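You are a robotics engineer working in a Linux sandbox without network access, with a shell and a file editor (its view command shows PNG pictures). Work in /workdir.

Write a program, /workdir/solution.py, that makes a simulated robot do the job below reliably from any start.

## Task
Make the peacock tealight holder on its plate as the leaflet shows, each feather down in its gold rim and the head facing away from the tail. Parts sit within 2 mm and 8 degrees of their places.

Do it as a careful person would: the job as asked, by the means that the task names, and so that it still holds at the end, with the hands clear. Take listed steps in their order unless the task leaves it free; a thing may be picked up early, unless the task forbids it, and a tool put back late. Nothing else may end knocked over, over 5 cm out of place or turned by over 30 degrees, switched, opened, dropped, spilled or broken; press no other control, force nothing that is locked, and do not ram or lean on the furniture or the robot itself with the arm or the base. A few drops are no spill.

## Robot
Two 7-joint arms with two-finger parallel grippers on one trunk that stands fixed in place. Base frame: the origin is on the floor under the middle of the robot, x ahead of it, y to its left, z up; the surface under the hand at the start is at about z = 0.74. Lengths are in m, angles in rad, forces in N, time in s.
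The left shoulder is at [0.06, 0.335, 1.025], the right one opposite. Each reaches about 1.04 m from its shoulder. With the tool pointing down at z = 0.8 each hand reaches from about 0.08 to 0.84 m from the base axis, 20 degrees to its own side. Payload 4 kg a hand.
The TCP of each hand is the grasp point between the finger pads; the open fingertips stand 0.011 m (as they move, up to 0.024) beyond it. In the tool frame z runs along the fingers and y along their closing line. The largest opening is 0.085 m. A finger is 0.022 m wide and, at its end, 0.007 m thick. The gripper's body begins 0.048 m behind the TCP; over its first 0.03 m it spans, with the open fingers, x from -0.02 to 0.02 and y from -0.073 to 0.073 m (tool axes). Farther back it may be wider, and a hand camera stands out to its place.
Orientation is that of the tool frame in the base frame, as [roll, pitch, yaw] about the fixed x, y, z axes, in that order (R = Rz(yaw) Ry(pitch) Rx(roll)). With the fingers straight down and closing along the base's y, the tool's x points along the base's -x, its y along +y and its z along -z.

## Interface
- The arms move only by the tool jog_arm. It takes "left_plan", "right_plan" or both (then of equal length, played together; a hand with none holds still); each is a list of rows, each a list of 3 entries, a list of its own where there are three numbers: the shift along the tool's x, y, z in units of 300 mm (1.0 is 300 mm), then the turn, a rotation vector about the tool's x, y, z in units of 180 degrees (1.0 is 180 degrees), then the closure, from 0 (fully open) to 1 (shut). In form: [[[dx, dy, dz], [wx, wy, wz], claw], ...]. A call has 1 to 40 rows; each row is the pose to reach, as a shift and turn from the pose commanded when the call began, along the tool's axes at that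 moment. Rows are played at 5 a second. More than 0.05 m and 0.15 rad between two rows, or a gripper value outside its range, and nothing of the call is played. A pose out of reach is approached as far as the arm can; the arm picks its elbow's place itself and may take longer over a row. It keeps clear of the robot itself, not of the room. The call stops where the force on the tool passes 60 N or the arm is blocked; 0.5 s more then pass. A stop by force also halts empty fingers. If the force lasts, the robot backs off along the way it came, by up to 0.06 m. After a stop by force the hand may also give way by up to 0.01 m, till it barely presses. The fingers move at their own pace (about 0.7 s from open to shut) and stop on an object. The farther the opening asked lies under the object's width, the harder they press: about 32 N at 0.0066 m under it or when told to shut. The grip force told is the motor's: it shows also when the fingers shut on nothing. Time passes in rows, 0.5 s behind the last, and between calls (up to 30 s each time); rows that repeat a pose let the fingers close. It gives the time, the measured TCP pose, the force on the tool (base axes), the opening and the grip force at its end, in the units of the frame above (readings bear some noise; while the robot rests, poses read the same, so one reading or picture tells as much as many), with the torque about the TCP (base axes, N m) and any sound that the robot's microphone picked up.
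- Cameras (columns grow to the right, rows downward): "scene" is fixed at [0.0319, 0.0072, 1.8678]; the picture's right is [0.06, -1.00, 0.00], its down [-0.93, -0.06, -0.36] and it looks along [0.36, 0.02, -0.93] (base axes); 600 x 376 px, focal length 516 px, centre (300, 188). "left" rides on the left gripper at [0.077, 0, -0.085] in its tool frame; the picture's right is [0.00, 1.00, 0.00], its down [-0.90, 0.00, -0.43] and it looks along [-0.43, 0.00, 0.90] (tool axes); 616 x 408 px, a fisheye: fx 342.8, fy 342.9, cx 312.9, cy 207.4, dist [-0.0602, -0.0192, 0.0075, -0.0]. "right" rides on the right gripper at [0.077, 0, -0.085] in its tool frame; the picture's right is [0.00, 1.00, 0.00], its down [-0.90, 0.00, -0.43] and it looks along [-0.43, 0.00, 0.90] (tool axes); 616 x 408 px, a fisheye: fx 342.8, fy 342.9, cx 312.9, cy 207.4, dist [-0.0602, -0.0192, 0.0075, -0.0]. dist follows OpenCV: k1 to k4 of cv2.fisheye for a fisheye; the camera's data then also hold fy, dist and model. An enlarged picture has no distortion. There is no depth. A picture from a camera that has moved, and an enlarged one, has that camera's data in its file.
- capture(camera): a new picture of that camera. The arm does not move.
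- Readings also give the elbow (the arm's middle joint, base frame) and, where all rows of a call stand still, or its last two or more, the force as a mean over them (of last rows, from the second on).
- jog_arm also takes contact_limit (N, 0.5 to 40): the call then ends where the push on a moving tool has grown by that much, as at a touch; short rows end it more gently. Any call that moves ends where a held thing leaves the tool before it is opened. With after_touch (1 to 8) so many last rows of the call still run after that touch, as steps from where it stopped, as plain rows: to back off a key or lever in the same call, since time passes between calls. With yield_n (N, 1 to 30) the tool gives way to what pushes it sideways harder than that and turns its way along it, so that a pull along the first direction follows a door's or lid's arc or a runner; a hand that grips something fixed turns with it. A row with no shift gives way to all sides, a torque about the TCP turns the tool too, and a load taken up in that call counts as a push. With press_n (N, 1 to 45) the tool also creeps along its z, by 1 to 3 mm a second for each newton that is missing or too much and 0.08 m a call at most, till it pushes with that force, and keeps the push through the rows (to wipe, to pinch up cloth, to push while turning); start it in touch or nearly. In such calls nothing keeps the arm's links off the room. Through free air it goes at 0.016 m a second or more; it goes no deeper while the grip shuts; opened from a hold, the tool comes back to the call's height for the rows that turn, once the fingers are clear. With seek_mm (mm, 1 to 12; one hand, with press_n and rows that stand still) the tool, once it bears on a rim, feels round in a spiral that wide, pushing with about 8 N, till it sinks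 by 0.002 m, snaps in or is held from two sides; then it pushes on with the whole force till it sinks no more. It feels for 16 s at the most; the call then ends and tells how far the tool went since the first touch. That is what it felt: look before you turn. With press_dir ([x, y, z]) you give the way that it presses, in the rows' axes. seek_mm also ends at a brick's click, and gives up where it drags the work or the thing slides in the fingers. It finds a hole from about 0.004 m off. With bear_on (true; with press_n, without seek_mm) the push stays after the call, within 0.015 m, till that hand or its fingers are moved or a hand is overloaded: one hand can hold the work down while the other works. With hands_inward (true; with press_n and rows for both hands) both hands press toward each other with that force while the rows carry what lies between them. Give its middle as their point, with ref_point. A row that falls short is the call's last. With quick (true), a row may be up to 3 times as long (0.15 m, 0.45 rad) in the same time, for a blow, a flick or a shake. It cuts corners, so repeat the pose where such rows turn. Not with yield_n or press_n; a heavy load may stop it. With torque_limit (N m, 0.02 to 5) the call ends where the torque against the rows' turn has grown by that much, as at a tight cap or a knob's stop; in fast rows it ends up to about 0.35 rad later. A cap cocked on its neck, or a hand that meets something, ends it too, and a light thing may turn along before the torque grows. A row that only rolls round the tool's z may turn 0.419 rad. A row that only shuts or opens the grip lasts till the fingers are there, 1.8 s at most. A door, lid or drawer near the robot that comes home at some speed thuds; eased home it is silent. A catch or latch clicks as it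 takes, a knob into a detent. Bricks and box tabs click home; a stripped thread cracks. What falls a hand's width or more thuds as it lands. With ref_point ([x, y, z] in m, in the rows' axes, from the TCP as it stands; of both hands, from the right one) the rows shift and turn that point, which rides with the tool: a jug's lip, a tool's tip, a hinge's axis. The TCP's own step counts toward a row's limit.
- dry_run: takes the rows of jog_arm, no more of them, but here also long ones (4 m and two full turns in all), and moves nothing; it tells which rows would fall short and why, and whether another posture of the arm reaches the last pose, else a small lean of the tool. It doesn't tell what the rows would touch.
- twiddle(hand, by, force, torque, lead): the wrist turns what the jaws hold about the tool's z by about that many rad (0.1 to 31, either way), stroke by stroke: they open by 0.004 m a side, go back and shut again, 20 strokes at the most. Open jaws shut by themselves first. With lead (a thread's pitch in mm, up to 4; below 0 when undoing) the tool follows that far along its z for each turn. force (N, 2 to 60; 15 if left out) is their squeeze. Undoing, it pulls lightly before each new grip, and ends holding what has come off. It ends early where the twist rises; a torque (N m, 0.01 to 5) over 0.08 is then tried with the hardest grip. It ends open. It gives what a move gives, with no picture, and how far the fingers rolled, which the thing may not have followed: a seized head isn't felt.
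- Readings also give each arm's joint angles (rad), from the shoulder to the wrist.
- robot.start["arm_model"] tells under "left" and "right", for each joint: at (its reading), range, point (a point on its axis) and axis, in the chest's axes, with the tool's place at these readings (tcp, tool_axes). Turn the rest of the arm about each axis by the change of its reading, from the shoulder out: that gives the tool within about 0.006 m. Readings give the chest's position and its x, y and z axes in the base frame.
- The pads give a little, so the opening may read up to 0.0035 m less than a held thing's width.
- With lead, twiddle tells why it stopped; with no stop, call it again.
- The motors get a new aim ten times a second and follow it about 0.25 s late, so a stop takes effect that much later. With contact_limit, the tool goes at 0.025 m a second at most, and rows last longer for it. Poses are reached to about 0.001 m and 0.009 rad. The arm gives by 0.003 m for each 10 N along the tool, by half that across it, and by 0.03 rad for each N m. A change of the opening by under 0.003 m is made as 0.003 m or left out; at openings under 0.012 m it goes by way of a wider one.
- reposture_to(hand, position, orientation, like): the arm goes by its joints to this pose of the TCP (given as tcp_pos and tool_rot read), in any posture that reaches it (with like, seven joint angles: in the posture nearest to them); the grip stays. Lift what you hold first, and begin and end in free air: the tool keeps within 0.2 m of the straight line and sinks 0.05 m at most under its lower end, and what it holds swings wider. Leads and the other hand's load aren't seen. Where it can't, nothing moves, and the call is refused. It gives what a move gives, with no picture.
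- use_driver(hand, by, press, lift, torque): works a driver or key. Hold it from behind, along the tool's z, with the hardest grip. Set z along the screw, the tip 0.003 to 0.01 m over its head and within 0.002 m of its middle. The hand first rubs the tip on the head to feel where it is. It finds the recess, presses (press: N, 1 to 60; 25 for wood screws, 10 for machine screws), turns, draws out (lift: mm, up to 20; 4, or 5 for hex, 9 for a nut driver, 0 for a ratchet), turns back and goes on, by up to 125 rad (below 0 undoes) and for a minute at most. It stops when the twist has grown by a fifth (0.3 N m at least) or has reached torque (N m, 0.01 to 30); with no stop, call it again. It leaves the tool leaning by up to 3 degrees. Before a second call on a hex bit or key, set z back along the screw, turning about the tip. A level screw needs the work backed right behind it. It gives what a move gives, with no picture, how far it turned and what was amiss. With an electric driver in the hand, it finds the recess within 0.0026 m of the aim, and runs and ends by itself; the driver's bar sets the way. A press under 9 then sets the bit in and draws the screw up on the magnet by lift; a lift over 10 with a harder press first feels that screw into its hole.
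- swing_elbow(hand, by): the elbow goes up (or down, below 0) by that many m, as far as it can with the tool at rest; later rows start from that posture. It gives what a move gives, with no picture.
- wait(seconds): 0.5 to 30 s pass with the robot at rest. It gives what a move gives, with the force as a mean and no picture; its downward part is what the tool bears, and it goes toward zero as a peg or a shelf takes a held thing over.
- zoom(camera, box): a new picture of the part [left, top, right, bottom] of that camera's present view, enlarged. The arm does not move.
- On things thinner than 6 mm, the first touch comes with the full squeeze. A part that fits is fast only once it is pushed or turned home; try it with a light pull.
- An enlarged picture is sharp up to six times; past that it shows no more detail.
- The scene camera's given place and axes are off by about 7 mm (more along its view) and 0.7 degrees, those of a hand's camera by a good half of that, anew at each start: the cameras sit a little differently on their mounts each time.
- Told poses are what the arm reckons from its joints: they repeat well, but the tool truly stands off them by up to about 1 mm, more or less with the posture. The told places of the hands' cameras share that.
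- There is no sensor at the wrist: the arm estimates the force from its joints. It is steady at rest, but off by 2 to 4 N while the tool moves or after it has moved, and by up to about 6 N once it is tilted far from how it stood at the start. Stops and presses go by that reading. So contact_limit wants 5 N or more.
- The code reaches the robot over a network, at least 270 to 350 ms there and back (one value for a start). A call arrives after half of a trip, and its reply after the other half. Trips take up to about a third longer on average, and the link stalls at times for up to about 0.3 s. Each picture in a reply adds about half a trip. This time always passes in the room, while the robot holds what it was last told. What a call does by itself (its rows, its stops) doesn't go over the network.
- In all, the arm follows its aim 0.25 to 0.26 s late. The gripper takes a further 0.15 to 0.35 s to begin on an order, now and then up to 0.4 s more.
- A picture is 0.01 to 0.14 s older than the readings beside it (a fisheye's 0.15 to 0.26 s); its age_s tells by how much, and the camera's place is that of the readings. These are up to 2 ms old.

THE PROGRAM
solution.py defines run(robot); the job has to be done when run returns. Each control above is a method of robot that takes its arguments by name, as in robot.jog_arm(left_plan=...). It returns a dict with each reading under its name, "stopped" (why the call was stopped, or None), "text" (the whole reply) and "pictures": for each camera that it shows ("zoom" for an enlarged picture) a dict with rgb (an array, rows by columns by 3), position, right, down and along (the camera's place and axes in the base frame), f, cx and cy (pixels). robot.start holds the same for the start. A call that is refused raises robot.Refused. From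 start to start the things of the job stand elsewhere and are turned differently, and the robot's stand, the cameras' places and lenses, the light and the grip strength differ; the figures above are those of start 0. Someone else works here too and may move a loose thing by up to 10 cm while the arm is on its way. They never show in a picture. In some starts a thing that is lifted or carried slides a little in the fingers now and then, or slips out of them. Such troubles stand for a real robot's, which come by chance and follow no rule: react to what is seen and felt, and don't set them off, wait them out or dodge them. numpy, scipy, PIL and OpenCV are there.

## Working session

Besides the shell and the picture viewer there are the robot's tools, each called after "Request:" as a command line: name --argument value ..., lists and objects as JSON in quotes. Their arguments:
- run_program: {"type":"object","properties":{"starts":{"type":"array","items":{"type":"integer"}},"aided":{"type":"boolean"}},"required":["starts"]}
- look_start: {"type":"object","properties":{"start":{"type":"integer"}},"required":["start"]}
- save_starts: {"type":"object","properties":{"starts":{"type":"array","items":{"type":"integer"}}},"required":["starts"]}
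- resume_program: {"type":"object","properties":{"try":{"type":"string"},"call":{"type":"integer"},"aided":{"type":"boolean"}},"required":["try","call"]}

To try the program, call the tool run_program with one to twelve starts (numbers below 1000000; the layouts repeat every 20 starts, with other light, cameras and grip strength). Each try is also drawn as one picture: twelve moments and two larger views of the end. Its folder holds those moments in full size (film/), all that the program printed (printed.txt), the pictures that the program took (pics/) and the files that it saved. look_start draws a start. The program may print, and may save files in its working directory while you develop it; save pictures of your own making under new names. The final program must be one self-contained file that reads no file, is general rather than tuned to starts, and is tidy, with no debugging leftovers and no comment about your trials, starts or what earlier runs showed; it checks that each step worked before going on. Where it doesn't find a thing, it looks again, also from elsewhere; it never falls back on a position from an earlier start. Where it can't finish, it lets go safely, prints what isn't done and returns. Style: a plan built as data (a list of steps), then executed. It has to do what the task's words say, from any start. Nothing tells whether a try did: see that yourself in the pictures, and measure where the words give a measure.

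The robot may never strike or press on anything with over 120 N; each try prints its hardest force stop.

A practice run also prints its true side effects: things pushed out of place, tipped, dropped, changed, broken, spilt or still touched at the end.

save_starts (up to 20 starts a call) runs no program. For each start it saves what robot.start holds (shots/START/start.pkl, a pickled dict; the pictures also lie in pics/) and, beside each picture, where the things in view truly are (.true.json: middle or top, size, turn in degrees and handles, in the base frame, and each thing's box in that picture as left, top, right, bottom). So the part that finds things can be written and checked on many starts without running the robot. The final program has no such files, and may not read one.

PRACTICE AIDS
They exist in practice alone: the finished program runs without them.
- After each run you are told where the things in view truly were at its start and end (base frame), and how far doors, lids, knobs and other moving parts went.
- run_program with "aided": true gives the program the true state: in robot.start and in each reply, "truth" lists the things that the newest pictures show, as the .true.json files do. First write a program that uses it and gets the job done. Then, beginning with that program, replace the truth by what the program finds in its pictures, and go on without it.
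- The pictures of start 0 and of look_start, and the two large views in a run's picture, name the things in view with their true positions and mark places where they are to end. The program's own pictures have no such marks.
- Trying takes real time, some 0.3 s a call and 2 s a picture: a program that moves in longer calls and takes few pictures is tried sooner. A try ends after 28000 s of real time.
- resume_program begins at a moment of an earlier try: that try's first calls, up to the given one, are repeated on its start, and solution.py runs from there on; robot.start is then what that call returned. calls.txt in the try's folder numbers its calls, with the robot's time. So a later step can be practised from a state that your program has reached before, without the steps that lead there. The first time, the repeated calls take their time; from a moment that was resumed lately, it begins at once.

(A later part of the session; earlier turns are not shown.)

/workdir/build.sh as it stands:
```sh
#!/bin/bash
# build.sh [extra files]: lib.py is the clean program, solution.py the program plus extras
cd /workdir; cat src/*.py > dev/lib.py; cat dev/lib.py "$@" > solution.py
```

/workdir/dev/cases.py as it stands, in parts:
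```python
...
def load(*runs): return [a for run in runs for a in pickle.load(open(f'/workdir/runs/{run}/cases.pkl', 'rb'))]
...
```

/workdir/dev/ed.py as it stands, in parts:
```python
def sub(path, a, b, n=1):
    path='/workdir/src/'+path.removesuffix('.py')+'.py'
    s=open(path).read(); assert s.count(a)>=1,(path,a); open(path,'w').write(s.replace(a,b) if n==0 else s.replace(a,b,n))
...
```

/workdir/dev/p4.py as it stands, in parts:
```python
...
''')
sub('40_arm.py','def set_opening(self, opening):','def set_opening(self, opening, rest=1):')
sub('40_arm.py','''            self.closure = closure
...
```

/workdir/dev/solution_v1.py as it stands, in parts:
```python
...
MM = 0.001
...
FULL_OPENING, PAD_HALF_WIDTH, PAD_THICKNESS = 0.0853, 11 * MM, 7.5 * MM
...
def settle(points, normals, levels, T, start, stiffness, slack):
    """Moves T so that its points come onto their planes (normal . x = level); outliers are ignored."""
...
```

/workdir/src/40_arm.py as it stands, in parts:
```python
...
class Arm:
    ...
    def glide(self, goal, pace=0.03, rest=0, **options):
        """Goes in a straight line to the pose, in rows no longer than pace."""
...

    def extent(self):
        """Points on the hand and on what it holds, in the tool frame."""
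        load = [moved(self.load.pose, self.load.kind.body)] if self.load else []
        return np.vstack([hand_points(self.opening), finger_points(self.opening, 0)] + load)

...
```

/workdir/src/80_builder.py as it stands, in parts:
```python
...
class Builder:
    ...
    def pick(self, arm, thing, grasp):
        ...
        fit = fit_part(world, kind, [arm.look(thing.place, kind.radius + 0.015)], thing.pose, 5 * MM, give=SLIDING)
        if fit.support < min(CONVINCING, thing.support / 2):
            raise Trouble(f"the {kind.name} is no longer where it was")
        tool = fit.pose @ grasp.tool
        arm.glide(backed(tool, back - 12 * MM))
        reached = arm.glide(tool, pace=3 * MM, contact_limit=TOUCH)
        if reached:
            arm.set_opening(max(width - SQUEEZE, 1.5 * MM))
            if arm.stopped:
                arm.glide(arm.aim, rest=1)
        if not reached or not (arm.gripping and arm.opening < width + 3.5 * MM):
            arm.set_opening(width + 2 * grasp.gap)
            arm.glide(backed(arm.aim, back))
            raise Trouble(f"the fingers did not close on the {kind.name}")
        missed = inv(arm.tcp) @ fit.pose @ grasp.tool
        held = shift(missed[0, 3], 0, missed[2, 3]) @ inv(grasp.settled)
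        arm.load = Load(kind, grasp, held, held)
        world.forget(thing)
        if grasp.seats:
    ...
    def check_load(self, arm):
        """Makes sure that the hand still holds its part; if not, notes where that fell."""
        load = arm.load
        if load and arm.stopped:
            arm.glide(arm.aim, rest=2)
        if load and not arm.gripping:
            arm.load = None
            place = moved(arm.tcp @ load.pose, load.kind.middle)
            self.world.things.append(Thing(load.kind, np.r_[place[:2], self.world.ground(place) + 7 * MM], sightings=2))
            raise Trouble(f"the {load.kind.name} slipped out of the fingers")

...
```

```bash
cd /workdir && sed -n 115,270p src/80_builder.py
```

```text
        world.plate = raised(plate, world.plate[2, 3] - plate[2, 3])
        return plate[2, 3]

    def track_plate(self, views, reach=5 * MM, unseen=False, covered=()):
        """Brings the plate's pose up to date; says whether it is about where it was, or unseen if too little of it shows.

        Two views also tell how far off the camera's height is, and are corrected for that.
        """
        world, load = self.world, self.arm.load

        def hidden(view):
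            held = [moved(view.tool @ load.pose, piece) for piece in load.kind.pieces] if load else []
            return view.gripper() | view.cover([*held, *covered, *world.seated_bodies()], 0.6 * MM / view.cell)

        give = (reach, reach, 2 * MM if len(views) > 1 else 1e-5, 1e-4, 1e-4, reach / 0.7)
        fit = align(PLATE_EDGES, "shine", views, world.plate, reach, give, hidden, exact=False)
        if fit.expected < 25:
            return unseen
        if fit.support > 0.55:
            error = world.plate[2, 3] - fit.pose[2, 3]
            world.plate = raised(fit.pose, error)
            for view in views:
                view.told, view.tool = raised(view.told, error), raised(view.tool, error)
        return fit.support > 0.55

    def refind_plate(self, arm):
        """Looks for a plate that has been moved, from above its last place."""
        world = self.world
        for side in (np.pi, np.pi / 2, -np.pi / 2):
            poses = viewpoints(arm, moved(world.plate, (0.025, 0, 0)), [(0.15, 0)], 0.33, world.relief(), side)
            if not poses:
                continue
            self.travel(arm, poses[0])
            wide = arm.look()
            if world.find_plate([wide]) and self.track_plate([arm.look(moved(world.plate, (0.025, 0, 0)), 0.15)], 10 * MM):
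                world.things = [thing for thing in world.things if not world.on_plate(thing.place)]
                return
        raise Trouble("the plate was lost from sight")

    def look_closely(self, point, radius, slants=((0.48, 0.26), (0.12, -0.26)), side=None):
        """Views of a spot from two angles, taken by whichever arm can get there.

        Where such views have told nothing, the next are from another side, and then by the other arm.
        """
        relief, distance = self.world.relief(), max(0.21, 0.13 + 1.4 * radius)
        puzzled = [arm for arm, spot in self.puzzles if span((point - spot)[:2]) < 0.025]
        if puzzled and side is None:
            side = heading(self.arm.aim[:3, 0]) + 2.1
        options = product(((0.0,), (0.3, -0.3, 0.6, -0.6)), self.by_turn())
        for tilts, arm in sorted(options, key=lambda option: puzzled.count(option[1]) // 2):
            poses = viewpoints(arm, point, slants, distance, relief, side, tilts)
            if poses:
                views = []
                for T in poses:
                    self.travel(arm, T)
                    arm.set_opening(FULL_OPENING)
                    views.append(arm.look(point, radius))
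                return views
        raise Trouble("a spot cannot be looked at")

    def note_look(self, point, telling):
        if telling:
            self.puzzles = [(arm, spot) for arm, spot in self.puzzles if span((point - spot)[:2]) > 0.025]
        else:
            self.puzzles.append((self.arm, point))

    # ---- finding parts

    def examine(self, thing):
        """Looks closely at a loose thing; gives what is there, with its pose, or None."""
        world, kind = self.world, thing.kind
        views = self.look_closely(thing.place, kind.radius + (0.04 if thing.pose is None else 0.025))
        found = None
        if thing.pose is not None:
            fit = fit_part(world, kind, views, thing.pose, 3 * MM)
            if fit.support > 0.85 * thing.support:
                found = Thing(kind, moved(fit.pose, kind.middle), fit.pose, support=fit.support)
        if not found and kind.colour in PLATE_COLOURS and world.on_plate(thing.place):
            found = single_out(world, views, thing)
        found = found or identify(world, views, thing)
        world.forget(thing)
        world.notice(self.arm.look())
        self.note_look(thing.place, found)
        if found is None:
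            return None
        world.add(found)
        if found.kind.form == "feather":
            T = face_up(found, views)
            if T is None:
                side = heading(found.pose[:3, 2])
                T = face_up(found, self.look_closely(found.place, 0.04, [(0.6, 0)], side))
            if T is None:
                raise Trouble("the side with the gem could not be told")
            found.pose = T
        elif found.kind.is_ring and found.pose[2, 2] < 0:
            found.pose = turned_over(found.kind, found.pose)
        found.pose = levelled(world, found, views)
        return found

    def find(self, slot):
        """A part for the slot, freshly looked at; it may turn out to be seated already."""
        world, kind = self.world, slot.kind
        for _ in range(2):
            for _ in range(8):
                options = [thing for thing in world.things
                           if thing.kind is kind or thing.pose is None and thing.kind.colour == kind.colour]
                if not options:
                    break
                best = min(options, key=lambda thing: (
                    thing.kind is not kind, not self.is_at(slot, thing), not world.on_plate(thing.place), thing.failures,
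                    thing.pose is None and thing.sightings < 2, span(thing.place - self.arm.aim[:3, 3])))
                found = self.is_at(slot, best) and self.inspect(slot, best) or self.examine(best)
                if found and found.kind is kind:
                    found.failures = best.failures
                    return found
            self.search(kind)
        raise Trouble(f"no {kind.name} was found")

    def search(self, kind):
        """Looks over the whole table and the plate for a part that has got lost."""
        world = self.world
        self.survey(self.look_around())
        self.refind_plate(self.arm)
        world.notice(self.arm.look())
        if kind.colour in PLATE_COLOURS:
            for spot in moved(world.plate, circle(0.05, 15 * MM, n=4)):
                if all(thing.kind is not kind or thing.sightings < 2 and thing.pose is None for thing in world.things):
                    self.examine(Thing(kind, spot))

    def is_at(self, slot, thing):
        return span((thing.place - moved(self.seat(slot), slot.kind.middle))[:2]) < 0.8 * slot.kind.radius

    def examine_neighbours(self, thing):
        for other in list(self.world.things):
            close = span((other.place - thing.place)[:2]) < thing.kind.radius + other.kind.radius + 25 * MM
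            if close and other.pose is None and other.kind in PARTS and other in self.world.things:
                found = self.examine(other)
                if found and span(found.place - thing.place) < 3 * MM:      # only a second sighting of the same part
                    self.world.add(thing)

    # ---- picking up

    def seat(self, slot):
        """Where the slot's part belongs, in the base frame."""
        holder = self.world.seated.get(slot.holder, np.eye(4))
        return self.world.plate @ shift(*holder[:2, 3] / 2) @ slot.seat

    def slot_for(self, kind):
        """The next slot that takes this kind of part."""
        return min((slot for slot in PLAN if slot.kind is kind), key=lambda slot: slot in self.world.seated)

    def target(self, slot):
        """Where the hand has to bring the slot's part."""
        return raised(self.seat(slot), slot.drop)

    def choose_grasp(self, thing, slot, ignoring=()):
```

```bash
cd /workdir && cat > solution.py <<'EOF'
def run(robot):
    def show(r):
        print(r["time"], r["stopped"], r["left_tcp_pos"], r["left_gripper_width"], r["left_gripper_force"])
    show(robot.start)
    for _ in range(5):
        show(robot.wait(seconds=0.5))
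EOF
grep -n "Hold(" src/20_shapes.py | head -20
```

```text
129:    return Hold(turn("z", angle * DEG)[:3, 1], width * MM, lattice((x,), (y,), heights) * MM, cost)
170:        holds.append(Hold(UP, 12.5 * MM, line, 2.0, fussy=0.5))
```

Request:
resume_program --try "043_start303" --call 57

```text
start 303: the program ran to its end; ended at 202 s after 5 calls; force stops 0; side effects: diya small0 is still touched; picture: runs/045_start303/film.png
truly, at the start (base frame, m): peacock plate middle [0.513, -0.075, 0.772], turned -90.0 degrees; purple silk bangle middle [0.382, -0.299, 0.756], turned 29.0 degrees; gold silk bangle middle [0.374, -0.408, 0.756], turned 34.0 degrees; purple silk bangle middle [0.495, -0.365, 0.756], turned -90.0 degrees; candle cup middle [0.48, -0.282, 0.761], turned -123.0 degrees; tealight middle [0.652, -0.355, 0.755], turned -32.0 degrees; peacock head middle [0.546, -0.459, 0.78], turned 104.0 degrees; large teal feather middle [0.617, 0.123, 0.757], turned 0.0 degrees; large blue feather middle [0.553, 0.166, 0.757], turned -78.0 degrees; large teal feather middle [0.376, 0.3, 0.746], turned -51.0 degrees; large blue feather middle [0.376, -0.1, 0.757], turned 87.0 degrees; large teal feather middle [0.586, 0.311, 0.746], turned -13.0 degrees; large blue feather middle [0.505, 0.319, 0.746], turned 134.0 degrees; large teal feather middle [0.352, 0.146, 0.757], turned 48.0 degrees; small green feather middle [0.322, 0.019, 0.746], turned -102.0 degrees; small green feather middle [0.415, 0.169, 0.757], turned -107.0 degrees
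truly, at the end (base frame, m): peacock plate middle [0.513, -0.075, 0.772], turned -90.0 degrees; purple silk bangle middle [0.382, -0.299, 0.756], turned 29.0 degrees; gold silk bangle middle [0.374, -0.408, 0.756], turned 34.0 degrees; purple silk bangle middle [0.495, -0.365, 0.756], turned -90.0 degrees; candle cup middle [0.48, -0.282, 0.761], turned -123.0 degrees; tealight middle [0.652, -0.355, 0.755], turned -32.0 degrees; peacock head middle [0.546, -0.459, 0.78], turned 104.0 degrees; large teal feather middle [0.617, 0.123, 0.757], turned 0.0 degrees; large blue feather middle [0.553, 0.166, 0.757], turned -78.0 degrees; large teal feather middle [0.376, 0.3, 0.746], turned -51.0 degrees; large blue feather middle [0.376, -0.1, 0.757], turned 87.0 degrees; large teal feather middle [0.586, 0.311, 0.746], turned -13.0 degrees; large blue feather middle [0.505, 0.319, 0.746], turned 134.0 degrees; large teal feather middle [0.352, 0.146, 0.757], turned 48.0 degrees; small green feather middle [0.322, 0.019, 0.769], turned -103.0 degrees; small green feather middle [0.415, 0.169, 0.757], turned -107.0 degrees
194.7 None [0.3132, 0.0046, 0.7902] 0.0155 0.4
196.1 None [0.3132, 0.0047, 0.7898] 0.0147 15.0
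197.4 None [0.3132, 0.0047, 0.7898] 0.0147 15.0
198.8 None [0.3132, 0.0047, 0.7898] 0.0147 15.7
200.1 None [0.3132, 0.0047, 0.7898] 0.0147 15.9
201.5 None [0.3132, 0.0046, 0.7898] 0.0147 14.9
```

```bash
cd /workdir && cat > /tmp/g.py <<'EOF'
import pickle,glob,numpy as np
rows=[]
for f in sorted(glob.glob('runs/*/log.pkl'))[-60:]:
    try: d=pickle.load(open(f,'rb'))
    except Exception as e: continue
    cmd={'left':0,'right':0}; hist=[]
    for i,(name,k,r) in enumerate(d['log']):
        if isinstance(r,str): continue
        for s in cmd:
            if name=='jog_arm' and s+'_plan' in k: cmd[s]=k[s+'_plan'][-1][2]
        for s in cmd:
            if s+'_gripper_width' not in r: continue
            c=(1-cmd[s])*85.3
            hist.append((i,s,name,r['time'],c,r[s+'_gripper_width']*1000,r[s+'_gripper_force']))
    for s in cmd:
        h=[x for x in hist if x[1]==s]
        for j,x in enumerate(h):
            rows.append(x[4:])
            if j and h[j-1][6]>1 and x[6]<=5 and abs(h[j-1][4]-x[4])<1e-6:
                print(f.split('/')[1],' | '.join('%d %s %.1f c%.1f o%.1f F%.1f'%(y[0],y[2][:4],y[3],y[4],y[5],y[6]) for y in h[j-1:j+3]))
rows=np.array(rows)
e=rows[(rows[:,2]<=1)&(rows[:,0]<60)]
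print('no force: opening-cmd pct',np.percentile(e[:,1]-e[:,0],[0,0.1,1,50,99,99.9,100]))
e=rows[(rows[:,2]>1)]
print('force: opening-cmd pct',np.percentile(e[:,1]-e[:,0],[0,0.1,1,5,50,99,99.9,100]))
EOF
python /tmp/g.py | tail -60; sed -n 120,215p src/20_shapes.py
```

```text
041_start273 428 jog_ 815.7 c53.4 o54.0 F3.2 | 430 jog_ 817.8 c53.4 o54.0 F2.8 | 431 repo 821.1 c53.4 o54.0 F2.3 | 432 jog_ 822.2 c53.4 o54.0 F2.5
041_start273 430 jog_ 817.8 c53.4 o54.0 F2.8 | 431 repo 821.1 c53.4 o54.0 F2.3 | 432 jog_ 822.2 c53.4 o54.0 F2.5 | 434 jog_ 824.4 c53.4 o54.0 F2.9
041_start273 431 repo 821.1 c53.4 o54.0 F2.3 | 432 jog_ 822.2 c53.4 o54.0 F2.5 | 434 jog_ 824.4 c53.4 o54.0 F2.9 | 436 jog_ 826.2 c53.4 o54.0 F2.8
041_start273 432 jog_ 822.2 c53.4 o54.0 F2.5 | 434 jog_ 824.4 c53.4 o54.0 F2.9 | 436 jog_ 826.2 c53.4 o54.0 F2.8 | 438 jog_ 827.8 c53.4 o54.0 F2.6
041_start273 434 jog_ 824.4 c53.4 o54.0 F2.9 | 436 jog_ 826.2 c53.4 o54.0 F2.8 | 438 jog_ 827.8 c53.4 o54.0 F2.6 | 439 jog_ 830.1 c60.4 o60.0 F0.1
041_start273 436 jog_ 826.2 c53.4 o54.0 F2.8 | 438 jog_ 827.8 c53.4 o54.0 F2.6 | 439 jog_ 830.1 c60.4 o60.0 F0.1 | 440 jog_ 831.7 c67.4 o66.7 F0.0
041_start273 459 jog_ 866.8 c53.4 o54.5 F3.8 | 461 jog_ 868.9 c53.4 o54.5 F3.4 | 462 repo 872.6 c53.4 o54.5 F3.4 | 464 jog_ 874.8 c53.4 o54.5 F2.6
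041_start273 461 jog_ 868.9 c53.4 o54.5 F3.4 | 462 repo 872.6 c53.4 o54.5 F3.4 | 464 jog_ 874.8 c53.4 o54.5 F2.6 | 466 jog_ 876.6 c53.4 o54.5 F3.1
041_start273 462 repo 872.6 c53.4 o54.5 F3.4 | 464 jog_ 874.8 c53.4 o54.5 F2.6 | 466 jog_ 876.6 c53.4 o54.5 F3.1 | 468 jog_ 878.4 c53.4 o54.5 F3.3
041_start273 464 jog_ 874.8 c53.4 o54.5 F2.6 | 466 jog_ 876.6 c53.4 o54.5 F3.1 | 468 jog_ 878.4 c53.4 o54.5 F3.3 | 469 jog_ 880.6 c60.4 o60.5 F0.2
041_start273 466 jog_ 876.6 c53.4 o54.5 F3.1 | 468 jog_ 878.4 c53.4 o54.5 F3.3 | 469 jog_ 880.6 c60.4 o60.5 F0.2 | 470 jog_ 882.3 c67.4 o67.2 F0.1
041_start273 488 jog_ 910.6 c53.4 o54.5 F3.1 | 490 jog_ 912.8 c53.4 o54.5 F2.8 | 491 jog_ 914.1 c53.4 o54.5 F2.9 | 492 repo 917.5 c53.4 o54.5 F3.1
041_start273 490 jog_ 912.8 c53.4 o54.5 F2.8 | 491 jog_ 914.1 c53.4 o54.5 F2.9 | 492 repo 917.5 c53.4 o54.5 F3.1 | 494 jog_ 919.7 c53.4 o54.5 F2.6
041_start273 491 jog_ 914.1 c53.4 o54.5 F2.9 | 492 repo 917.5 c53.4 o54.5 F3.1 | 494 jog_ 919.7 c53.4 o54.5 F2.6 | 496 jog_ 921.5 c53.4 o54.5 F2.4
041_start273 492 repo 917.5 c53.4 o54.5 F3.1 | 494 jog_ 919.7 c53.4 o54.5 F2.6 | 496 jog_ 921.5 c53.4 o54.5 F2.4 | 498 jog_ 923.4 c53.4 o54.5 F2.9
041_start273 494 jog_ 919.7 c53.4 o54.5 F2.6 | 496 jog_ 921.5 c53.4 o54.5 F2.4 | 498 jog_ 923.4 c53.4 o54.5 F2.9 | 500 jog_ 925.2 c53.4 o54.5 F2.9
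041_start273 496 jog_ 921.5 c53.4 o54.5 F2.4 | 498 jog_ 923.4 c53.4 o54.5 F2.9 | 500 jog_ 925.2 c53.4 o54.5 F2.9 | 501 jog_ 927.2 c60.4 o60.5 F0.1
041_start273 498 jog_ 923.4 c53.4 o54.5 F2.9 | 500 jog_ 925.2 c53.4 o54.5 F2.9 | 501 jog_ 927.2 c60.4 o60.5 F0.1 | 502 jog_ 928.8 c67.4 o67.2 F0.0
041_start275 422 jog_ 808.4 c53.4 o54.4 F2.8 | 423 jog_ 809.8 c53.4 o54.4 F2.2 | 424 jog_ 811.6 c53.4 o54.4 F2.6 | 425 repo 815.6 c53.4 o54.4 F2.5
041_start275 423 jog_ 809.8 c53.4 o54.4 F2.2 | 424 jog_ 811.6 c53.4 o54.4 F2.6 | 425 repo 815.6 c53.4 o54.4 F2.5 | 426 jog_ 817.5 c53.4 o54.4 F2.3
041_start275 424 jog_ 811.6 c53.4 o54.4 F2.6 | 425 repo 815.6 c53.4 o54.4 F2.5 | 426 jog_ 817.5 c53.4 o54.4 F2.3 | 427 jog_ 819.4 c53.4 o54.4 F2.6
041_start275 425 repo 815.6 c53.4 o54.4 F2.5 | 426 jog_ 817.5 c53.4 o54.4 F2.3 | 427 jog_ 819.4 c53.4 o54.4 F2.6 | 428 jog_ 821.6 c60.4 o60.5 F1.2
041_start275 426 jog_ 817.5 c53.4 o54.4 F2.3 | 427 jog_ 819.4 c53.4 o54.4 F2.6 | 428 jog_ 821.6 c60.4 o60.5 F1.2 | 429 jog_ 823.2 c67.4 o67.5 F0.0
041_start275 442 jog_ 843.8 c53.4 o54.7 F2.8 | 444 jog_ 845.8 c53.4 o54.4 F2.3 | 445 repo 848.0 c53.4 o54.4 F3.0 | 447 jog_ 850.1 c53.4 o54.4 F3.5
041_start275 444 jog_ 845.8 c53.4 o54.4 F2.3 | 445 repo 848.0 c53.4 o54.4 F3.0 | 447 jog_ 850.1 c53.4 o54.4 F3.5 | 449 jog_ 851.9 c53.4 o54.4 F3.7
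041_start275 445 repo 848.0 c53.4 o54.4 F3.0 | 447 jog_ 850.1 c53.4 o54.4 F3.5 | 449 jog_ 851.9 c53.4 o54.4 F3.7 | 450 jog_ 854.0 c60.4 o60.5 F0.0
041_start275 447 jog_ 850.1 c53.4 o54.4 F3.5 | 449 jog_ 851.9 c53.4 o54.4 F3.7 | 450 jog_ 854.0 c60.4 o60.5 F0.0 | 451 jog_ 855.6 c67.4 o67.2 F0.1
041_start275 468 jog_ 889.4 c53.4 o54.7 F3.7 | 469 jog_ 890.8 c53.4 o54.4 F2.5 | 470 jog_ 892.5 c53.4 o54.4 F3.0 | 471 repo 897.2 c53.4 o54.4 F2.9
041_start275 469 jog_ 890.8 c53.4 o54.4 F2.5 | 470 jog_ 892.5 c53.4 o54.4 F3.0 | 471 repo 897.2 c53.4 o54.4 F2.9 | 472 jog_ 898.4 c53.4 o54.4 F3.4
041_start275 470 jog_ 892.5 c53.4 o54.4 F3.0 | 471 repo 897.2 c53.4 o54.4 F2.9 | 472 jog_ 898.4 c53.4 o54.4 F3.4 | 473 jog_ 900.2 c53.4 o54.4 F2.9
041_start275 471 repo 897.2 c53.4 o54.4 F2.9 | 472 jog_ 898.4 c53.4 o54.4 F3.4 | 473 jog_ 900.2 c53.4 o54.4 F2.9 | 474 jog_ 902.2 c53.4 o54.4 F3.2
041_start275 472 jog_ 898.4 c53.4 o54.4 F3.4 | 473 jog_ 900.2 c53.4 o54.4 F2.9 | 474 jog_ 902.2 c53.4 o54.4 F3.2 | 475 jog_ 904.4 c60.4 o60.8 F0.8
041_start275 473 jog_ 900.2 c53.4 o54.4 F2.9 | 474 jog_ 902.2 c53.4 o54.4 F3.2 | 475 jog_ 904.4 c60.4 o60.8 F0.8 | 476 jog_ 906.0 c67.4 o67.5 F0.2
041_start275 489 jog_ 925.8 c53.4 o54.4 F2.3 | 491 jog_ 927.8 c53.4 o54.1 F2.0 | 492 repo 929.9 c53.4 o54.1 F2.6 | 494 jog_ 932.0 c53.4 o54.4 F2.2
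041_start275 491 jog_ 927.8 c53.4 o54.1 F2.0 | 492 repo 929.9 c53.4 o54.1 F2.6 | 494 jog_ 932.0 c53.4 o54.4 F2.2 | 496 jog_ 933.7 c53.4 o54.1 F1.8
041_start275 492 repo 929.9 c53.4 o54.1 F2.6 | 494 jog_ 932.0 c53.4 o54.4 F2.2 | 496 jog_ 933.7 c53.4 o54.1 F1.8 | 497 jog_ 935.9 c60.4 o60.0 F0.1
041_start275 494 jog_ 932.0 c53.4 o54.4 F2.2 | 496 jog_ 933.7 c53.4 o54.1 F1.8 | 497 jog_ 935.9 c60.4 o60.0 F0.1 | 498 jog_ 937.5 c67.4 o67.2 F0.2
041_start275 539 jog_ 1006.8 c53.4 o54.1 F2.8 | 541 jog_ 1008.8 c53.4 o54.1 F2.3 | 542 repo 1012.4 c53.4 o54.1 F2.5 | 544 jog_ 1014.5 c53.4 o54.1 F2.9
041_start275 541 jog_ 1008.8 c53.4 o54.1 F2.3 | 542 repo 1012.4 c53.4 o54.1 F2.5 | 544 jog_ 1014.5 c53.4 o54.1 F2.9 | 546 jog_ 1016.2 c53.4 o54.1 F2.2
041_start275 542 repo 1012.4 c53.4 o54.1 F2.5 | 544 jog_ 1014.5 c53.4 o54.1 F2.9 | 546 jog_ 1016.2 c53.4 o54.1 F2.2 | 548 jog_ 1018.0 c53.4 o54.1 F2.2
041_start275 544 jog_ 1014.5 c53.4 o54.1 F2.9 | 546 jog_ 1016.2 c53.4 o54.1 F2.2 | 548 jog_ 1018.0 c53.4 o54.1 F2.2 | 549 jog_ 1020.1 c60.4 o60.0 F0.0
041_start275 546 jog_ 1016.2 c53.4 o54.1 F2.2 | 548 jog_ 1018.0 c53.4 o54.1 F2.2 | 549 jog_ 1020.1 c60.4 o60.0 F0.0 | 550 jog_ 1021.7 c67.4 o66.9 F0.0
041_start277 454 jog_ 902.6 c53.4 o54.4 F3.9 | 456 jog_ 904.8 c53.4 o54.4 F3.5 | 457 repo 907.5 c53.4 o54.4 F3.1 | 459 jog_ 909.8 c53.4 o54.4 F2.7
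041_start277 456 jog_ 904.8 c53.4 o54.4 F3.5 | 457 repo 907.5 c53.4 o54.4 F3.1 | 459 jog_ 909.8 c53.4 o54.4 F2.7 | 461 jog_ 911.6 c53.4 o54.4 F2.9
041_start277 457 repo 907.5 c53.4 o54.4 F3.1 | 459 jog_ 909.8 c53.4 o54.4 F2.7 | 461 jog_ 911.6 c53.4 o54.4 F2.9 | 463 jog_ 913.5 c53.4 o54.4 F2.9
041_start277 459 jog_ 909.8 c53.4 o54.4 F2.7 | 461 jog_ 911.6 c53.4 o54.4 F2.9 | 463 jog_ 913.5 c53.4 o54.4 F2.9 | 465 jog_ 915.4 c53.4 o54.4 F2.5
041_start277 461 jog_ 911.6 c53.4 o54.4 F2.9 | 463 jog_ 913.5 c53.4 o54.4 F2.9 | 465 jog_ 915.4 c53.4 o54.4 F2.5 | 466 jog_ 917.7 c60.4 o60.1 F0.0
041_start277 463 jog_ 913.5 c53.4 o54.4 F2.9 | 465 jog_ 915.4 c53.4 o54.4 F2.5 | 466 jog_ 917.7 c60.4 o60.1 F0.0 | 467 jog_ 919.3 c67.4 o67.2 F0.0
041_start277 500 jog_ 984.0 c53.4 o54.0 F4.1 | 502 jog_ 986.2 c53.4 o54.0 F2.8 | 503 jog_ 987.3 c53.4 o54.0 F2.5 | 504 repo 990.9 c53.4 o54.0 F3.1
041_start277 502 jog_ 986.2 c53.4 o54.0 F2.8 | 503 jog_ 987.3 c53.4 o54.0 F2.5 | 504 repo 990.9 c53.4 o54.0 F3.1 | 506 jog_ 993.1 c53.4 o54.0 F3.3
041_start277 503 jog_ 987.3 c53.4 o54.0 F2.5 | 504 repo 990.9 c53.4 o54.0 F3.1 | 506 jog_ 993.1 c53.4 o54.0 F3.3 | 508 jog_ 994.9 c53.4 o54.0 F2.7
041_start277 504 repo 990.9 c53.4 o54.0 F3.1 | 506 jog_ 993.1 c53.4 o54.0 F3.3 | 508 jog_ 994.9 c53.4 o54.0 F2.7 | 509 jog_ 997.1 c60.4 o60.9 F0.1
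041_start277 506 jog_ 993.1 c53.4 o54.0 F3.3 | 508 jog_ 994.9 c53.4 o54.0 F2.7 | 509 jog_ 997.1 c60.4 o60.9 F0.1 | 510 jog_ 998.6 c67.4 o68.0 F0.2
041_start277 547 jog_ 1062.8 c53.4 o54.4 F2.5 | 549 jog_ 1065.0 c53.4 o54.4 F2.6 | 550 jog_ 1066.1 c53.4 o54.4 F3.1 | 551 repo 1069.2 c53.4 o54.4 F3.2
041_start277 549 jog_ 1065.0 c53.4 o54.4 F2.6 | 550 jog_ 1066.1 c53.4 o54.4 F3.1 | 551 repo 1069.2 c53.4 o54.4 F3.2 | 553 jog_ 1071.5 c53.4 o54.4 F2.6
041_start277 550 jog_ 1066.1 c53.4 o54.4 F3.1 | 551 repo 1069.2 c53.4 o54.4 F3.2 | 553 jog_ 1071.5 c53.4 o54.4 F2.6 | 555 jog_ 1073.3 c53.4 o54.4 F3.3
041_start277 551 repo 1069.2 c53.4 o54.4 F3.2 | 553 jog_ 1071.5 c53.4 o54.4 F2.6 | 555 jog_ 1073.3 c53.4 o54.4 F3.3 | 556 jog_ 1075.6 c60.4 o60.1 F0.0
041_start277 553 jog_ 1071.5 c53.4 o54.4 F2.6 | 555 jog_ 1073.3 c53.4 o54.4 F3.3 | 556 jog_ 1075.6 c60.4 o60.1 F0.0 | 557 jog_ 1077.2 c67.4 o67.2 F0.1
no force: opening-cmd pct [-3.  -1.5 -1.1 -0.1  1.   1.5 10. ]
force: opening-cmd pct [-6.6 -3.  -0.2  0.6  7.4  9.1  9.8 10.1]
    width: float
    line: np.ndarray
    cost: float = 0.0
    fussy: float = 0.0      # the cost of each degree by which the tool comes at it from off that line


def hold(angle, width, low, high, cost=0.0, x=0.0, y=0.0):
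    """A hold from the side through the point x, y; the closing line is turned by angle from the part's y."""
    heights = np.arange(low, high + 0.1)
    return Hold(turn("z", angle * DEG)[:3, 1], width * MM, lattice((x,), (y,), heights) * MM, cost)


@dataclass(frozen=True, eq=False)
class Kind:
    """One sort of part."""
    name: str
    form: str               # "feather", "round" or "head"
    colour: str
    shape: Solid            # what a camera sees in that colour
    body: np.ndarray        # points whose hull is the whole part
    holds: tuple = ()
    detail: tuple = None    # edges and their colour, where these show better than the silhouette
    gaps: tuple = (3.5 * MM, 2 * MM)    # left between each open pad and the part, with much and with little room
    is_ring: bool = False
    face: Edges = None      # edges that show it exactly from above, wherever it lies

    @cached_property
    def middle(self):
        return (self.body.min(0) + self.body.max(0)) / 2

    @cached_property
    def radius(self):
        return float(np.linalg.norm(self.body - self.middle, axis=1).max())

    @property
    def outline(self):
        return self.detail or (self.shape, self.colour)

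    @property
    def pieces(self):
        """Convex pieces that cover the whole part."""
        return self.shape.pieces if self.is_ring else [self.body]


def feather(name, colour, radius, length):
    shape = feather_shape(radius, length)
    holds = [hold(angle, 2 * radius, 1, 10, abs(angle) / 15) for angle in (0, -10, 10, -19, 19)]
    holds.append(hold(90, radius + length + 2.5, 1, 10, 5.0, x=(length + 2.5 - radius) / 2))
    for way in (np.array([-0.45, side * 0.89, 0]) for side in (1, -1)):
        line = (way * np.arange(-radius, radius)[:, None] + UP * 6) * MM
        holds.append(Hold(UP, 12.5 * MM, line, 2.0, fussy=0.5))
    return Kind(name, "feather", colour, shape, shape.points, tuple(holds), face=feather_face(radius, length))


def bangle(name, colour):
    holds = tuple(hold(angle, 62.4, 1, 9) for angle in range(0, 180, 15))
    return Kind(name, "round", colour, bangle_shape(), cylinder(31, 10), holds, gaps=(4 * MM, 2.5 * MM), is_ring=True)


def round_part(name, colour, shape, radius, height, detail=None):
    holds = tuple(hold(angle, 2 * radius, 1, height - 1) for angle in range(0, 180, 15))
    return Kind(name, "round", colour, shape, cylinder(radius, height), holds, detail)


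GREEN = feather("small green feather", "green", 8.0, 12.9)
TEAL = feather("large teal feather", "teal", 12.0, 20.9)
BLUE = feather("large blue feather", "blue", 12.0, 20.9)
PURPLE_BANGLE = bangle("purple bangle", "purple")
GOLD_BANGLE = bangle("gold bangle", "gold")
BANGLE_WALL = tuple(hold(angle, 7, 1, 9, x=-27.6 * np.sin(angle * DEG), y=27.6 * np.cos(angle * DEG))
                    for angle in range(0, 360, 15))
CUP = round_part("candle cup", "gold",
                 Solid(np.vstack([circle(r, z, n=48) for r, z in ((21.4, 0), (22.2, 1.2), (22.3, 20.5))]) * MM),
                 22.4, 20.5, (annulus(22.3, 20.4, 20.5), "shine"))
TEALIGHT = round_part("tealight", "white", Solid(circle(18.8, 15.6, n=48) * MM), 19, 16, (drum(19, 16), "any"))
TENON = lattice((-6.5, 6.5), (-4.5, 4.5), (0, 12.6)) * MM
CREST = np.array([(-6, 0, 79), (0.6, 0, 81), (7, 0, 79), (16.5, 0, 62)]) * MM
HEAD = Kind("peacock head", "head", "blue", head_shape(), np.vstack([head_shape().points, TENON, CREST]),
            tuple(hold(angle, 22, 19, 29, abs(angle) / 45, x=0.6) for angle in range(-75, 91, 15)), gaps=(9 * MM, 3.5 * MM))
STAND = Kind("wooden stand", "round", "wood", None, cylinder(15, 12))
PARTS = (GREEN, TEAL, BLUE, PURPLE_BANGLE, GOLD_BANGLE, CUP, TEALIGHT, HEAD)

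# The plate's frame: origin on its top under the post's axis, x toward the tail.
PLATE_THICKNESS, MAT_THICKNESS = 12 * MM, 11 * MM
RIM_TOP, POST_TOP, SOCKET_TOP = 3 * MM, 30 * MM, 11.1 * MM
POST_FLOOR, CUP_FLOOR, CUP_HEIGHT = 20.7 * MM, 14.3 * MM, 20.5 * MM
POST = cylinder(26, 30)
INNER_RIMS = [turn("z", a * DEG) @ shift(66 * MM) @ turn("z", np.pi) for a in (-76, -38, 0, 38, 76)]
OUTER_RIMS = [turn("z", a * DEG) @ shift(104 * MM) @ turn("z", np.pi) for a in range(-90, 91, 30)]
RIMS = [(T, 9.5 * MM, 12.9 * MM) for T in INNER_RIMS] + [(T, 13.5 * MM, 20.9 * MM) for T in OUTER_RIMS]
RIM_WALL = 1.45 * MM
SOCKET = shift(-62 * MM) @ turn("z", np.pi)
SOCKET_HOLE, SOCKET_WALL = np.array([7.5, 5.5]) * MM, 3.7 * MM


def plate_outline():
```

```bash
cd /workdir && sed -i 's/x\[6\]<=5 and/x[6]<=1 and x[4]!=60.4 and/; s/\[-60:\]/[-200:]/' /tmp/g.py && python /tmp/g.py | grep -v "c60.4 o[0-9.]* F[0-9.]* | [0-9]* [a-z_]* [0-9.]* c60.4" | cut -c1-190 | tail -50; ls runs/*/log.pkl | wc -l
```

```text
130Traceback (most recent call last):
  File "/tmp/g.py", line 7, in <module>
    for i,(name,k,r) in enumerate(d['log']):
                                  ~^^^^^^^
TypeError: list indices must be integers or slices, not str
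```

```bash
cd /workdir && sed -i 's/    cmd={.left.:0/    if not isinstance(d,dict): continue\n&/' /tmp/g.py && python /tmp/g.py | cut -c1-190 | tail -50
```

```text
Traceback (most recent call last):
  File "/tmp/g.py", line 8, in <module>
    for i,(name,k,r) in enumerate(d['log']):
          ^^^^^^^^^^
ValueError: too many values to unpack (expected 3)
```

```bash
cd /workdir && sed -i 's/for i,(name,k,r) in enumerate(d\[.log.\]):/for i,(name,k,r,*_) in enumerate(d["log"]):/' /tmp/g.py && python /tmp/g.py | cut -c1-190 | tail -50
```

```text
026_start9 777 jog_ 1547.3 c29.0 o26.9 F4.6 | 779 jog_ 1549.2 c29.0 o26.4 F0.1 | 780 jog_ 1550.7 c29.0 o28.8 F0.1 | 781 jog_ 1551.8 c29.0 o28.8 F0.0
026_start9 796 jog_ 1585.1 c29.0 o29.5 F2.0 | 798 jog_ 1588.5 c29.0 o29.3 F0.1 | 799 repo 1594.8 c29.0 o29.3 F0.0 | 800 jog_ 1597.1 c85.3 o85.2 F0.0
027_start133 442 jog_ 843.5 c53.4 o54.7 F1.9 | 443 jog_ 844.4 c53.4 o63.4 F0.1 | 444 jog_ 846.0 c70.4 o69.8 F0.0 | 445 jog_ 847.3 c70.4 o69.8 F0.0
028_start137 118 jog_ 301.0 c7.0 o14.8 F17.8 | 119 repo 304.3 c7.0 o5.5 F0.1 | 120 jog_ 305.8 c7.0 o5.5 F0.2 | 121 repo 307.4 c7.0 o5.5 F0.0
028_start138 138 jog_ 323.8 c3.0 o0.0 F19.3 | 139 jog_ 327.9 c3.0 o2.0 F0.1 | 140 jog_ 329.5 c3.0 o2.0 F0.0 | 141 repo 332.6 c3.0 o2.0 F0.0
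028_start139 506 jog_ 952.1 c53.4 o54.7 F2.9 | 507 jog_ 953.6 c53.4 o63.1 F0.0 | 508 jog_ 955.4 c70.4 o70.8 F0.0 | 509 jog_ 956.4 c70.4 o70.8 F0.0
028_start144 116 jog_ 282.5 c7.0 o14.7 F19.7 | 117 repo 285.2 c7.0 o5.6 F0.0 | 118 jog_ 286.7 c7.0 o5.6 F0.0 | 119 repo 288.2 c7.0 o5.6 F0.1
028_start144 156 jog_ 345.4 c3.0 o2.8 F1.3 | 157 jog_ 348.9 c3.0 o2.1 F0.1 | 158 jog_ 350.7 c3.0 o2.1 F0.1 | 159 repo 356.9 c3.0 o2.1 F0.1
028_start146 323 jog_ 679.4 c15.0 o14.8 F1.1 | 325 jog_ 681.4 c15.0 o14.8 F0.0 | 326 jog_ 682.6 c15.0 o14.8 F0.1 | 327 repo 684.5 c15.0 o14.8 F0.0
032_start154 360 jog_ 770.7 c15.0 o22.0 F31.7 | 361 repo 772.0 c15.0 o12.8 F0.0 | 362 jog_ 773.5 c15.0 o16.1 F0.1 | 363 repo 775.2 c15.0 o16.1 F0.1
032_start155 370 jog_ 719.1 c3.0 o0.0 F2.1 | 371 jog_ 720.7 c3.0 o2.3 F0.1 | 372 repo 722.3 c3.0 o2.3 F0.1 | 373 jog_ 724.3 c85.3 o85.1 F0.2
032_start155 474 jog_ 918.8 c53.4 o54.7 F2.9 | 475 jog_ 920.6 c53.4 o53.6 F0.0 | 476 jog_ 922.1 c53.4 o53.6 F0.0 | 477 jog_ 923.2 c53.4 o53.6 F0.1
033_start160 534 jog_ 1059.3 c3.0 o0.0 F5.2 | 535 jog_ 1060.6 c3.0 o2.5 F0.1 | 536 repo 1061.9 c3.0 o2.5 F0.1 | 537 jog_ 1064.2 c85.3 o84.7 F0.2
033_start160 544 jog_ 1080.0 c3.0 o0.0 F1.9 | 545 jog_ 1081.0 c3.0 o3.6 F0.1 | 546 jog_ 1082.6 c3.0 o3.6 F0.1 | 547 repo 1084.0 c3.0 o3.6 F0.2
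033_start161 571 jog_ 1110.4 c53.4 o53.7 F10.4 | 573 jog_ 1113.0 c53.4 o53.7 F0.1 | 574 jog_ 1114.4 c53.4 o53.7 F0.0 | 575 repo 1116.7 c53.4 o54.1 F0.1
034_start157 257 jog_ 557.6 c53.4 o56.0 F16.6 | 258 jog_ 559.0 c53.4 o62.7 F0.0 | 259 jog_ 560.6 c70.4 o70.4 F0.0 | 260 jog_ 561.7 c70.4 o70.4 F0.0
034_start160 177 jog_ 408.6 c7.0 o14.4 F34.0 | 178 jog_ 410.4 c7.0 o15.6 F0.3 | 180 repo 415.4 c7.0 o14.4 F33.9 | 181 repo 420.2 c7.0 o14.4 F33.6
034_start164 133 jog_ 324.7 c3.0 o0.0 F10.7 | 134 jog_ 325.8 c3.0 o1.9 F0.0 | 135 jog_ 327.5 c3.0 o1.9 F0.1 | 136 repo 332.8 c3.0 o1.9 F0.0
035_start157 264 jog_ 564.2 c53.4 o54.1 F8.3 | 265 repo 565.7 c53.4 o53.8 F0.1 | 266 jog_ 567.1 c53.4 o53.8 F0.2 | 267 repo 571.6 c53.4 o53.8 F0.0
035_start157 315 jog_ 664.1 c53.4 o63.4 F1.2 | 316 jog_ 665.6 c53.4 o52.8 F0.1 | 317 repo 668.6 c53.4 o52.8 F0.0 | 318 jog_ 670.4 c85.3 o84.8 F0.0
035_start157 328 jog_ 688.7 c53.4 o59.2 F33.7 | 330 jog_ 691.6 c53.4 o53.1 F0.1 | 331 jog_ 693.0 c53.4 o53.1 F0.1 | 332 repo 696.4 c53.4 o53.1 F0.1
035_start163 274 jog_ 609.2 c53.4 o56.4 F10.1 | 276 jog_ 612.6 c53.4 o53.6 F0.0 | 277 jog_ 614.0 c53.4 o53.6 F0.1 | 278 repo 618.5 c53.4 o53.6 F0.1
035_start163 314 jog_ 704.7 c53.4 o56.4 F9.4 | 316 jog_ 708.2 c53.4 o53.3 F0.0 | 317 jog_ 709.7 c53.4 o53.3 F0.1 | 318 repo 713.1 c53.4 o53.3 F0.0
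035_start163 331 jog_ 744.1 c53.4 o55.9 F9.9 | 333 jog_ 747.6 c53.4 o57.2 F0.3 | 334 jog_ 749.0 c53.4 o53.3 F0.1 | 335 repo 756.0 c53.4 o53.3 F0.0
035_start163 392 jog_ 866.1 c53.4 o56.4 F1.8 | 393 swin 867.3 c53.4 o53.3 F0.0 | 394 repo 872.4 c53.4 o53.3 F0.1 | 395 jog_ 874.2 c85.3 o85.3 F0.0
035_start164 141 jog_ 330.1 c3.0 o0.0 F2.0 | 142 jog_ 331.3 c3.0 o2.8 F0.0 | 143 repo 336.7 c3.0 o2.8 F0.0 | 144 repo 343.7 c3.0 o2.8 F0.2
035_start167 135 jog_ 309.5 c3.0 o0.0 F4.1 | 136 jog_ 313.5 c3.0 o2.0 F0.1 | 137 jog_ 315.1 c3.0 o2.0 F0.0 | 138 repo 320.4 c3.0 o2.0 F0.0
035_start167 341 jog_ 693.0 c53.4 o56.4 F11.6 | 343 jog_ 695.7 c53.4 o54.0 F0.0 | 344 jog_ 697.2 c53.4 o53.6 F0.0 | 345 repo 701.1 c53.4 o53.6 F0.1
036_start157 464 jog_ 933.0 c3.0 o0.0 F28.2 | 465 jog_ 934.4 c3.0 o1.9 F0.0 | 466 jog_ 935.5 c3.0 o1.9 F0.0 | 467 repo 936.9 c3.0 o1.9 F0.1
036_start157 476 jog_ 955.8 c3.0 o0.0 F27.8 | 477 jog_ 957.0 c3.0 o1.9 F0.1 | 478 jog_ 958.1 c3.0 o1.9 F0.2 | 479 repo 959.5 c3.0 o1.9 F0.0
036_start164 139 jog_ 328.8 c3.0 o0.0 F4.6 | 140 jog_ 330.1 c3.0 o1.9 F0.1 | 141 repo 335.4 c3.0 o1.9 F0.2 | 142 repo 342.4 c3.0 o1.9 F0.1
036_start167 188 repo 426.3 c7.0 o14.8 F23.1 | 191 repo 433.4 c7.0 o6.8 F0.1 | 192 jog_ 434.9 c7.0 o6.8 F0.1 | 193 repo 436.6 c7.0 o6.8 F0.2
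036_start167 382 jog_ 765.2 c3.0 o2.0 F1.1 | 383 jog_ 766.9 c3.0 o2.0 F0.2 | 384 repo 768.6 c3.0 o2.0 F0.1 | 385 jog_ 770.9 c85.3 o85.2 F0.0
036_start167 393 jog_ 787.4 c3.0 o0.0 F24.8 | 394 jog_ 788.6 c3.0 o2.0 F0.1 | 395 jog_ 789.9 c3.0 o2.0 F0.0 | 396 repo 791.6 c3.0 o2.0 F0.2
036_start167 405 jog_ 810.9 c3.0 o0.0 F25.4 | 406 jog_ 812.1 c3.0 o2.4 F0.3 | 407 jog_ 813.3 c3.0 o2.0 F0.0 | 408 repo 814.8 c3.0 o2.0 F0.0
036_start167 624 jog_ 1189.4 c3.0 o0.0 F24.6 | 625 jog_ 1190.8 c3.0 o2.0 F0.2 | 626 jog_ 1192.0 c3.0 o2.0 F0.1 | 627 repo 1193.7 c3.0 o2.0 F0.1
038_start173 454 jog_ 838.1 c3.0 o0.0 F30.6 | 455 jog_ 840.5 c3.0 o2.0 F0.0 | 456 jog_ 842.1 c3.0 o2.0 F0.1 | 457 repo 843.5 c3.0 o2.0 F0.0
039_start176 194 jog_ 436.5 c3.0 o0.0 F22.7 | 195 jog_ 437.8 c3.0 o1.5 F0.5 | 196 jog_ 439.2 c3.0 o2.1 F0.0 | 197 repo 440.6 c3.0 o2.1 F0.0
039_start176 213 jog_ 469.2 c3.0 o0.0 F23.0 | 214 jog_ 470.7 c3.0 o2.1 F0.1 | 215 repo 472.9 c3.0 o2.1 F0.1 | 216 jog_ 475.8 c85.3 o85.1 F0.0
039_start176 224 jog_ 492.4 c3.0 o0.0 F22.5 | 225 jog_ 493.6 c3.0 o2.1 F0.3 | 226 repo 495.1 c3.0 o2.1 F0.0 | 227 jog_ 497.2 c85.3 o85.1 F0.1
039_start176 235 jog_ 513.7 c3.0 o0.0 F23.4 | 236 jog_ 514.8 c3.0 o0.0 F0.0 | 237 jog_ 515.9 c3.0 o2.1 F0.0 | 238 repo 517.1 c3.0 o2.1 F0.0
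039_start176 247 jog_ 536.7 c3.0 o0.0 F23.0 | 248 jog_ 538.0 c3.0 o2.1 F0.1 | 249 repo 540.2 c3.0 o2.1 F0.2 | 250 jog_ 543.2 c85.3 o85.1 F0.1
039_start176 258 jog_ 561.5 c3.0 o0.0 F4.0 | 259 jog_ 562.8 c3.0 o2.1 F0.1 | 260 repo 568.9 c3.0 o2.1 F0.1
039_start185 168 jog_ 430.9 c13.0 o18.0 F13.8 | 169 repo 436.7 c13.0 o13.0 F0.1 | 170 jog_ 438.1 c13.0 o13.0 F0.2 | 171 jog_ 439.4 c13.0 o13.0 F0.0
040_start194 511 jog_ 1002.6 c53.4 o52.8 F13.8 | 513 jog_ 1005.2 c53.4 o62.8 F0.0 | 514 jog_ 1006.6 c53.4 o53.6 F0.0 | 515 jog_ 1007.7 c53.4 o53.6 F0.0
041_start272 139 jog_ 321.5 c3.0 o0.0 F3.5 | 140 jog_ 322.7 c3.0 o2.4 F0.0 | 141 repo 325.6 c3.0 o2.4 F0.1 | 142 jog_ 327.8 c85.3 o85.2 F0.0
041_start272 457 jog_ 876.0 c3.0 o7.1 F1.3 | 458 jog_ 878.2 c3.0 o1.5 F0.1 | 459 jog_ 879.8 c3.0 o2.0 F0.0 | 460 repo 881.5 c3.0 o2.0 F0.1
no force: opening-cmd pct [-3.     -1.6731 -1.1    -0.1     0.9     1.4577 10.    ]
force: opening-cmd pct [-6.60000000e+00 -3.00000000e+00  1.42108547e-14  7.00000000e-01
  7.40000000e+00  9.10000000e+00  9.40000000e+00  1.01000000e+01]
```

```bash
cd /workdir/dev && cat > e.py <<'EOF'
from ed import *
sub('40_arm.py','''    def extent(self):''','''    def settle(self):
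        """Lets the fingers come to rest, on a part or at the opening that they were told."""
        for _ in range(3):
            self.glide(self.aim, rest=2)
            if self.gripping or self.opening < (1 - self.closure) * FULL_OPENING + 2 * MM:
                return

    def extent(self):''')
sub('80_builder.py','''        if load and arm.stopped:
            arm.glide(arm.aim, rest=2)
''','''        if load and (arm.stopped or not arm.gripping):
            arm.settle()
''')
sub('80_builder.py','''            if arm.stopped:
                arm.glide(arm.aim, rest=1)
''','''            if arm.stopped:
                arm.settle()
''')
EOF
cat ed.py; PYTHONPATH=$PYTHONPATH:. python e.py; cd .. && ./build.sh dev/trace.py && diff <(head -n $(cat src/*.py | wc -l) solution.py) dev/solution_v1.py
```

```text
def sub(path, a, b, n=1):
    path='/workdir/src/'+path.removesuffix('.py')+'.py'
    s=open(path).read(); assert s.count(a)>=1,(path,a); open(path,'w').write(s.replace(a,b) if n==0 else s.replace(a,b,n))
def block(path, start, end, new):
    """replace from the line starting with `start` up to (not incl.) `end` (None: end of file)"""
    path='/workdir/src/'+path.removesuffix('.py')+'.py'
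    s=open(path).read(); i=s.index(start); j=len(s) if end is None else s.index(end,i+len(start)); open(path,'w').write(s[:i]+new+s[j:])
983,989d982
<     def settle(self):
<         """Lets the fingers come to rest, on a part or at the opening that they were told."""
<         for _ in range(3):
<             self.glide(self.aim, rest=2)
<             if self.gripping or self.opening < (1 - self.closure) * FULL_OPENING + 2 * MM:
<                 return
< 
2098c2091
<                 arm.settle()
---
>                 arm.glide(arm.aim, rest=1)
2119,2120c2112,2113
<         if load and (arm.stopped or not arm.gripping):
<             arm.settle()
---
>         if load and arm.stopped:
>             arm.glide(arm.aim, rest=2)
```

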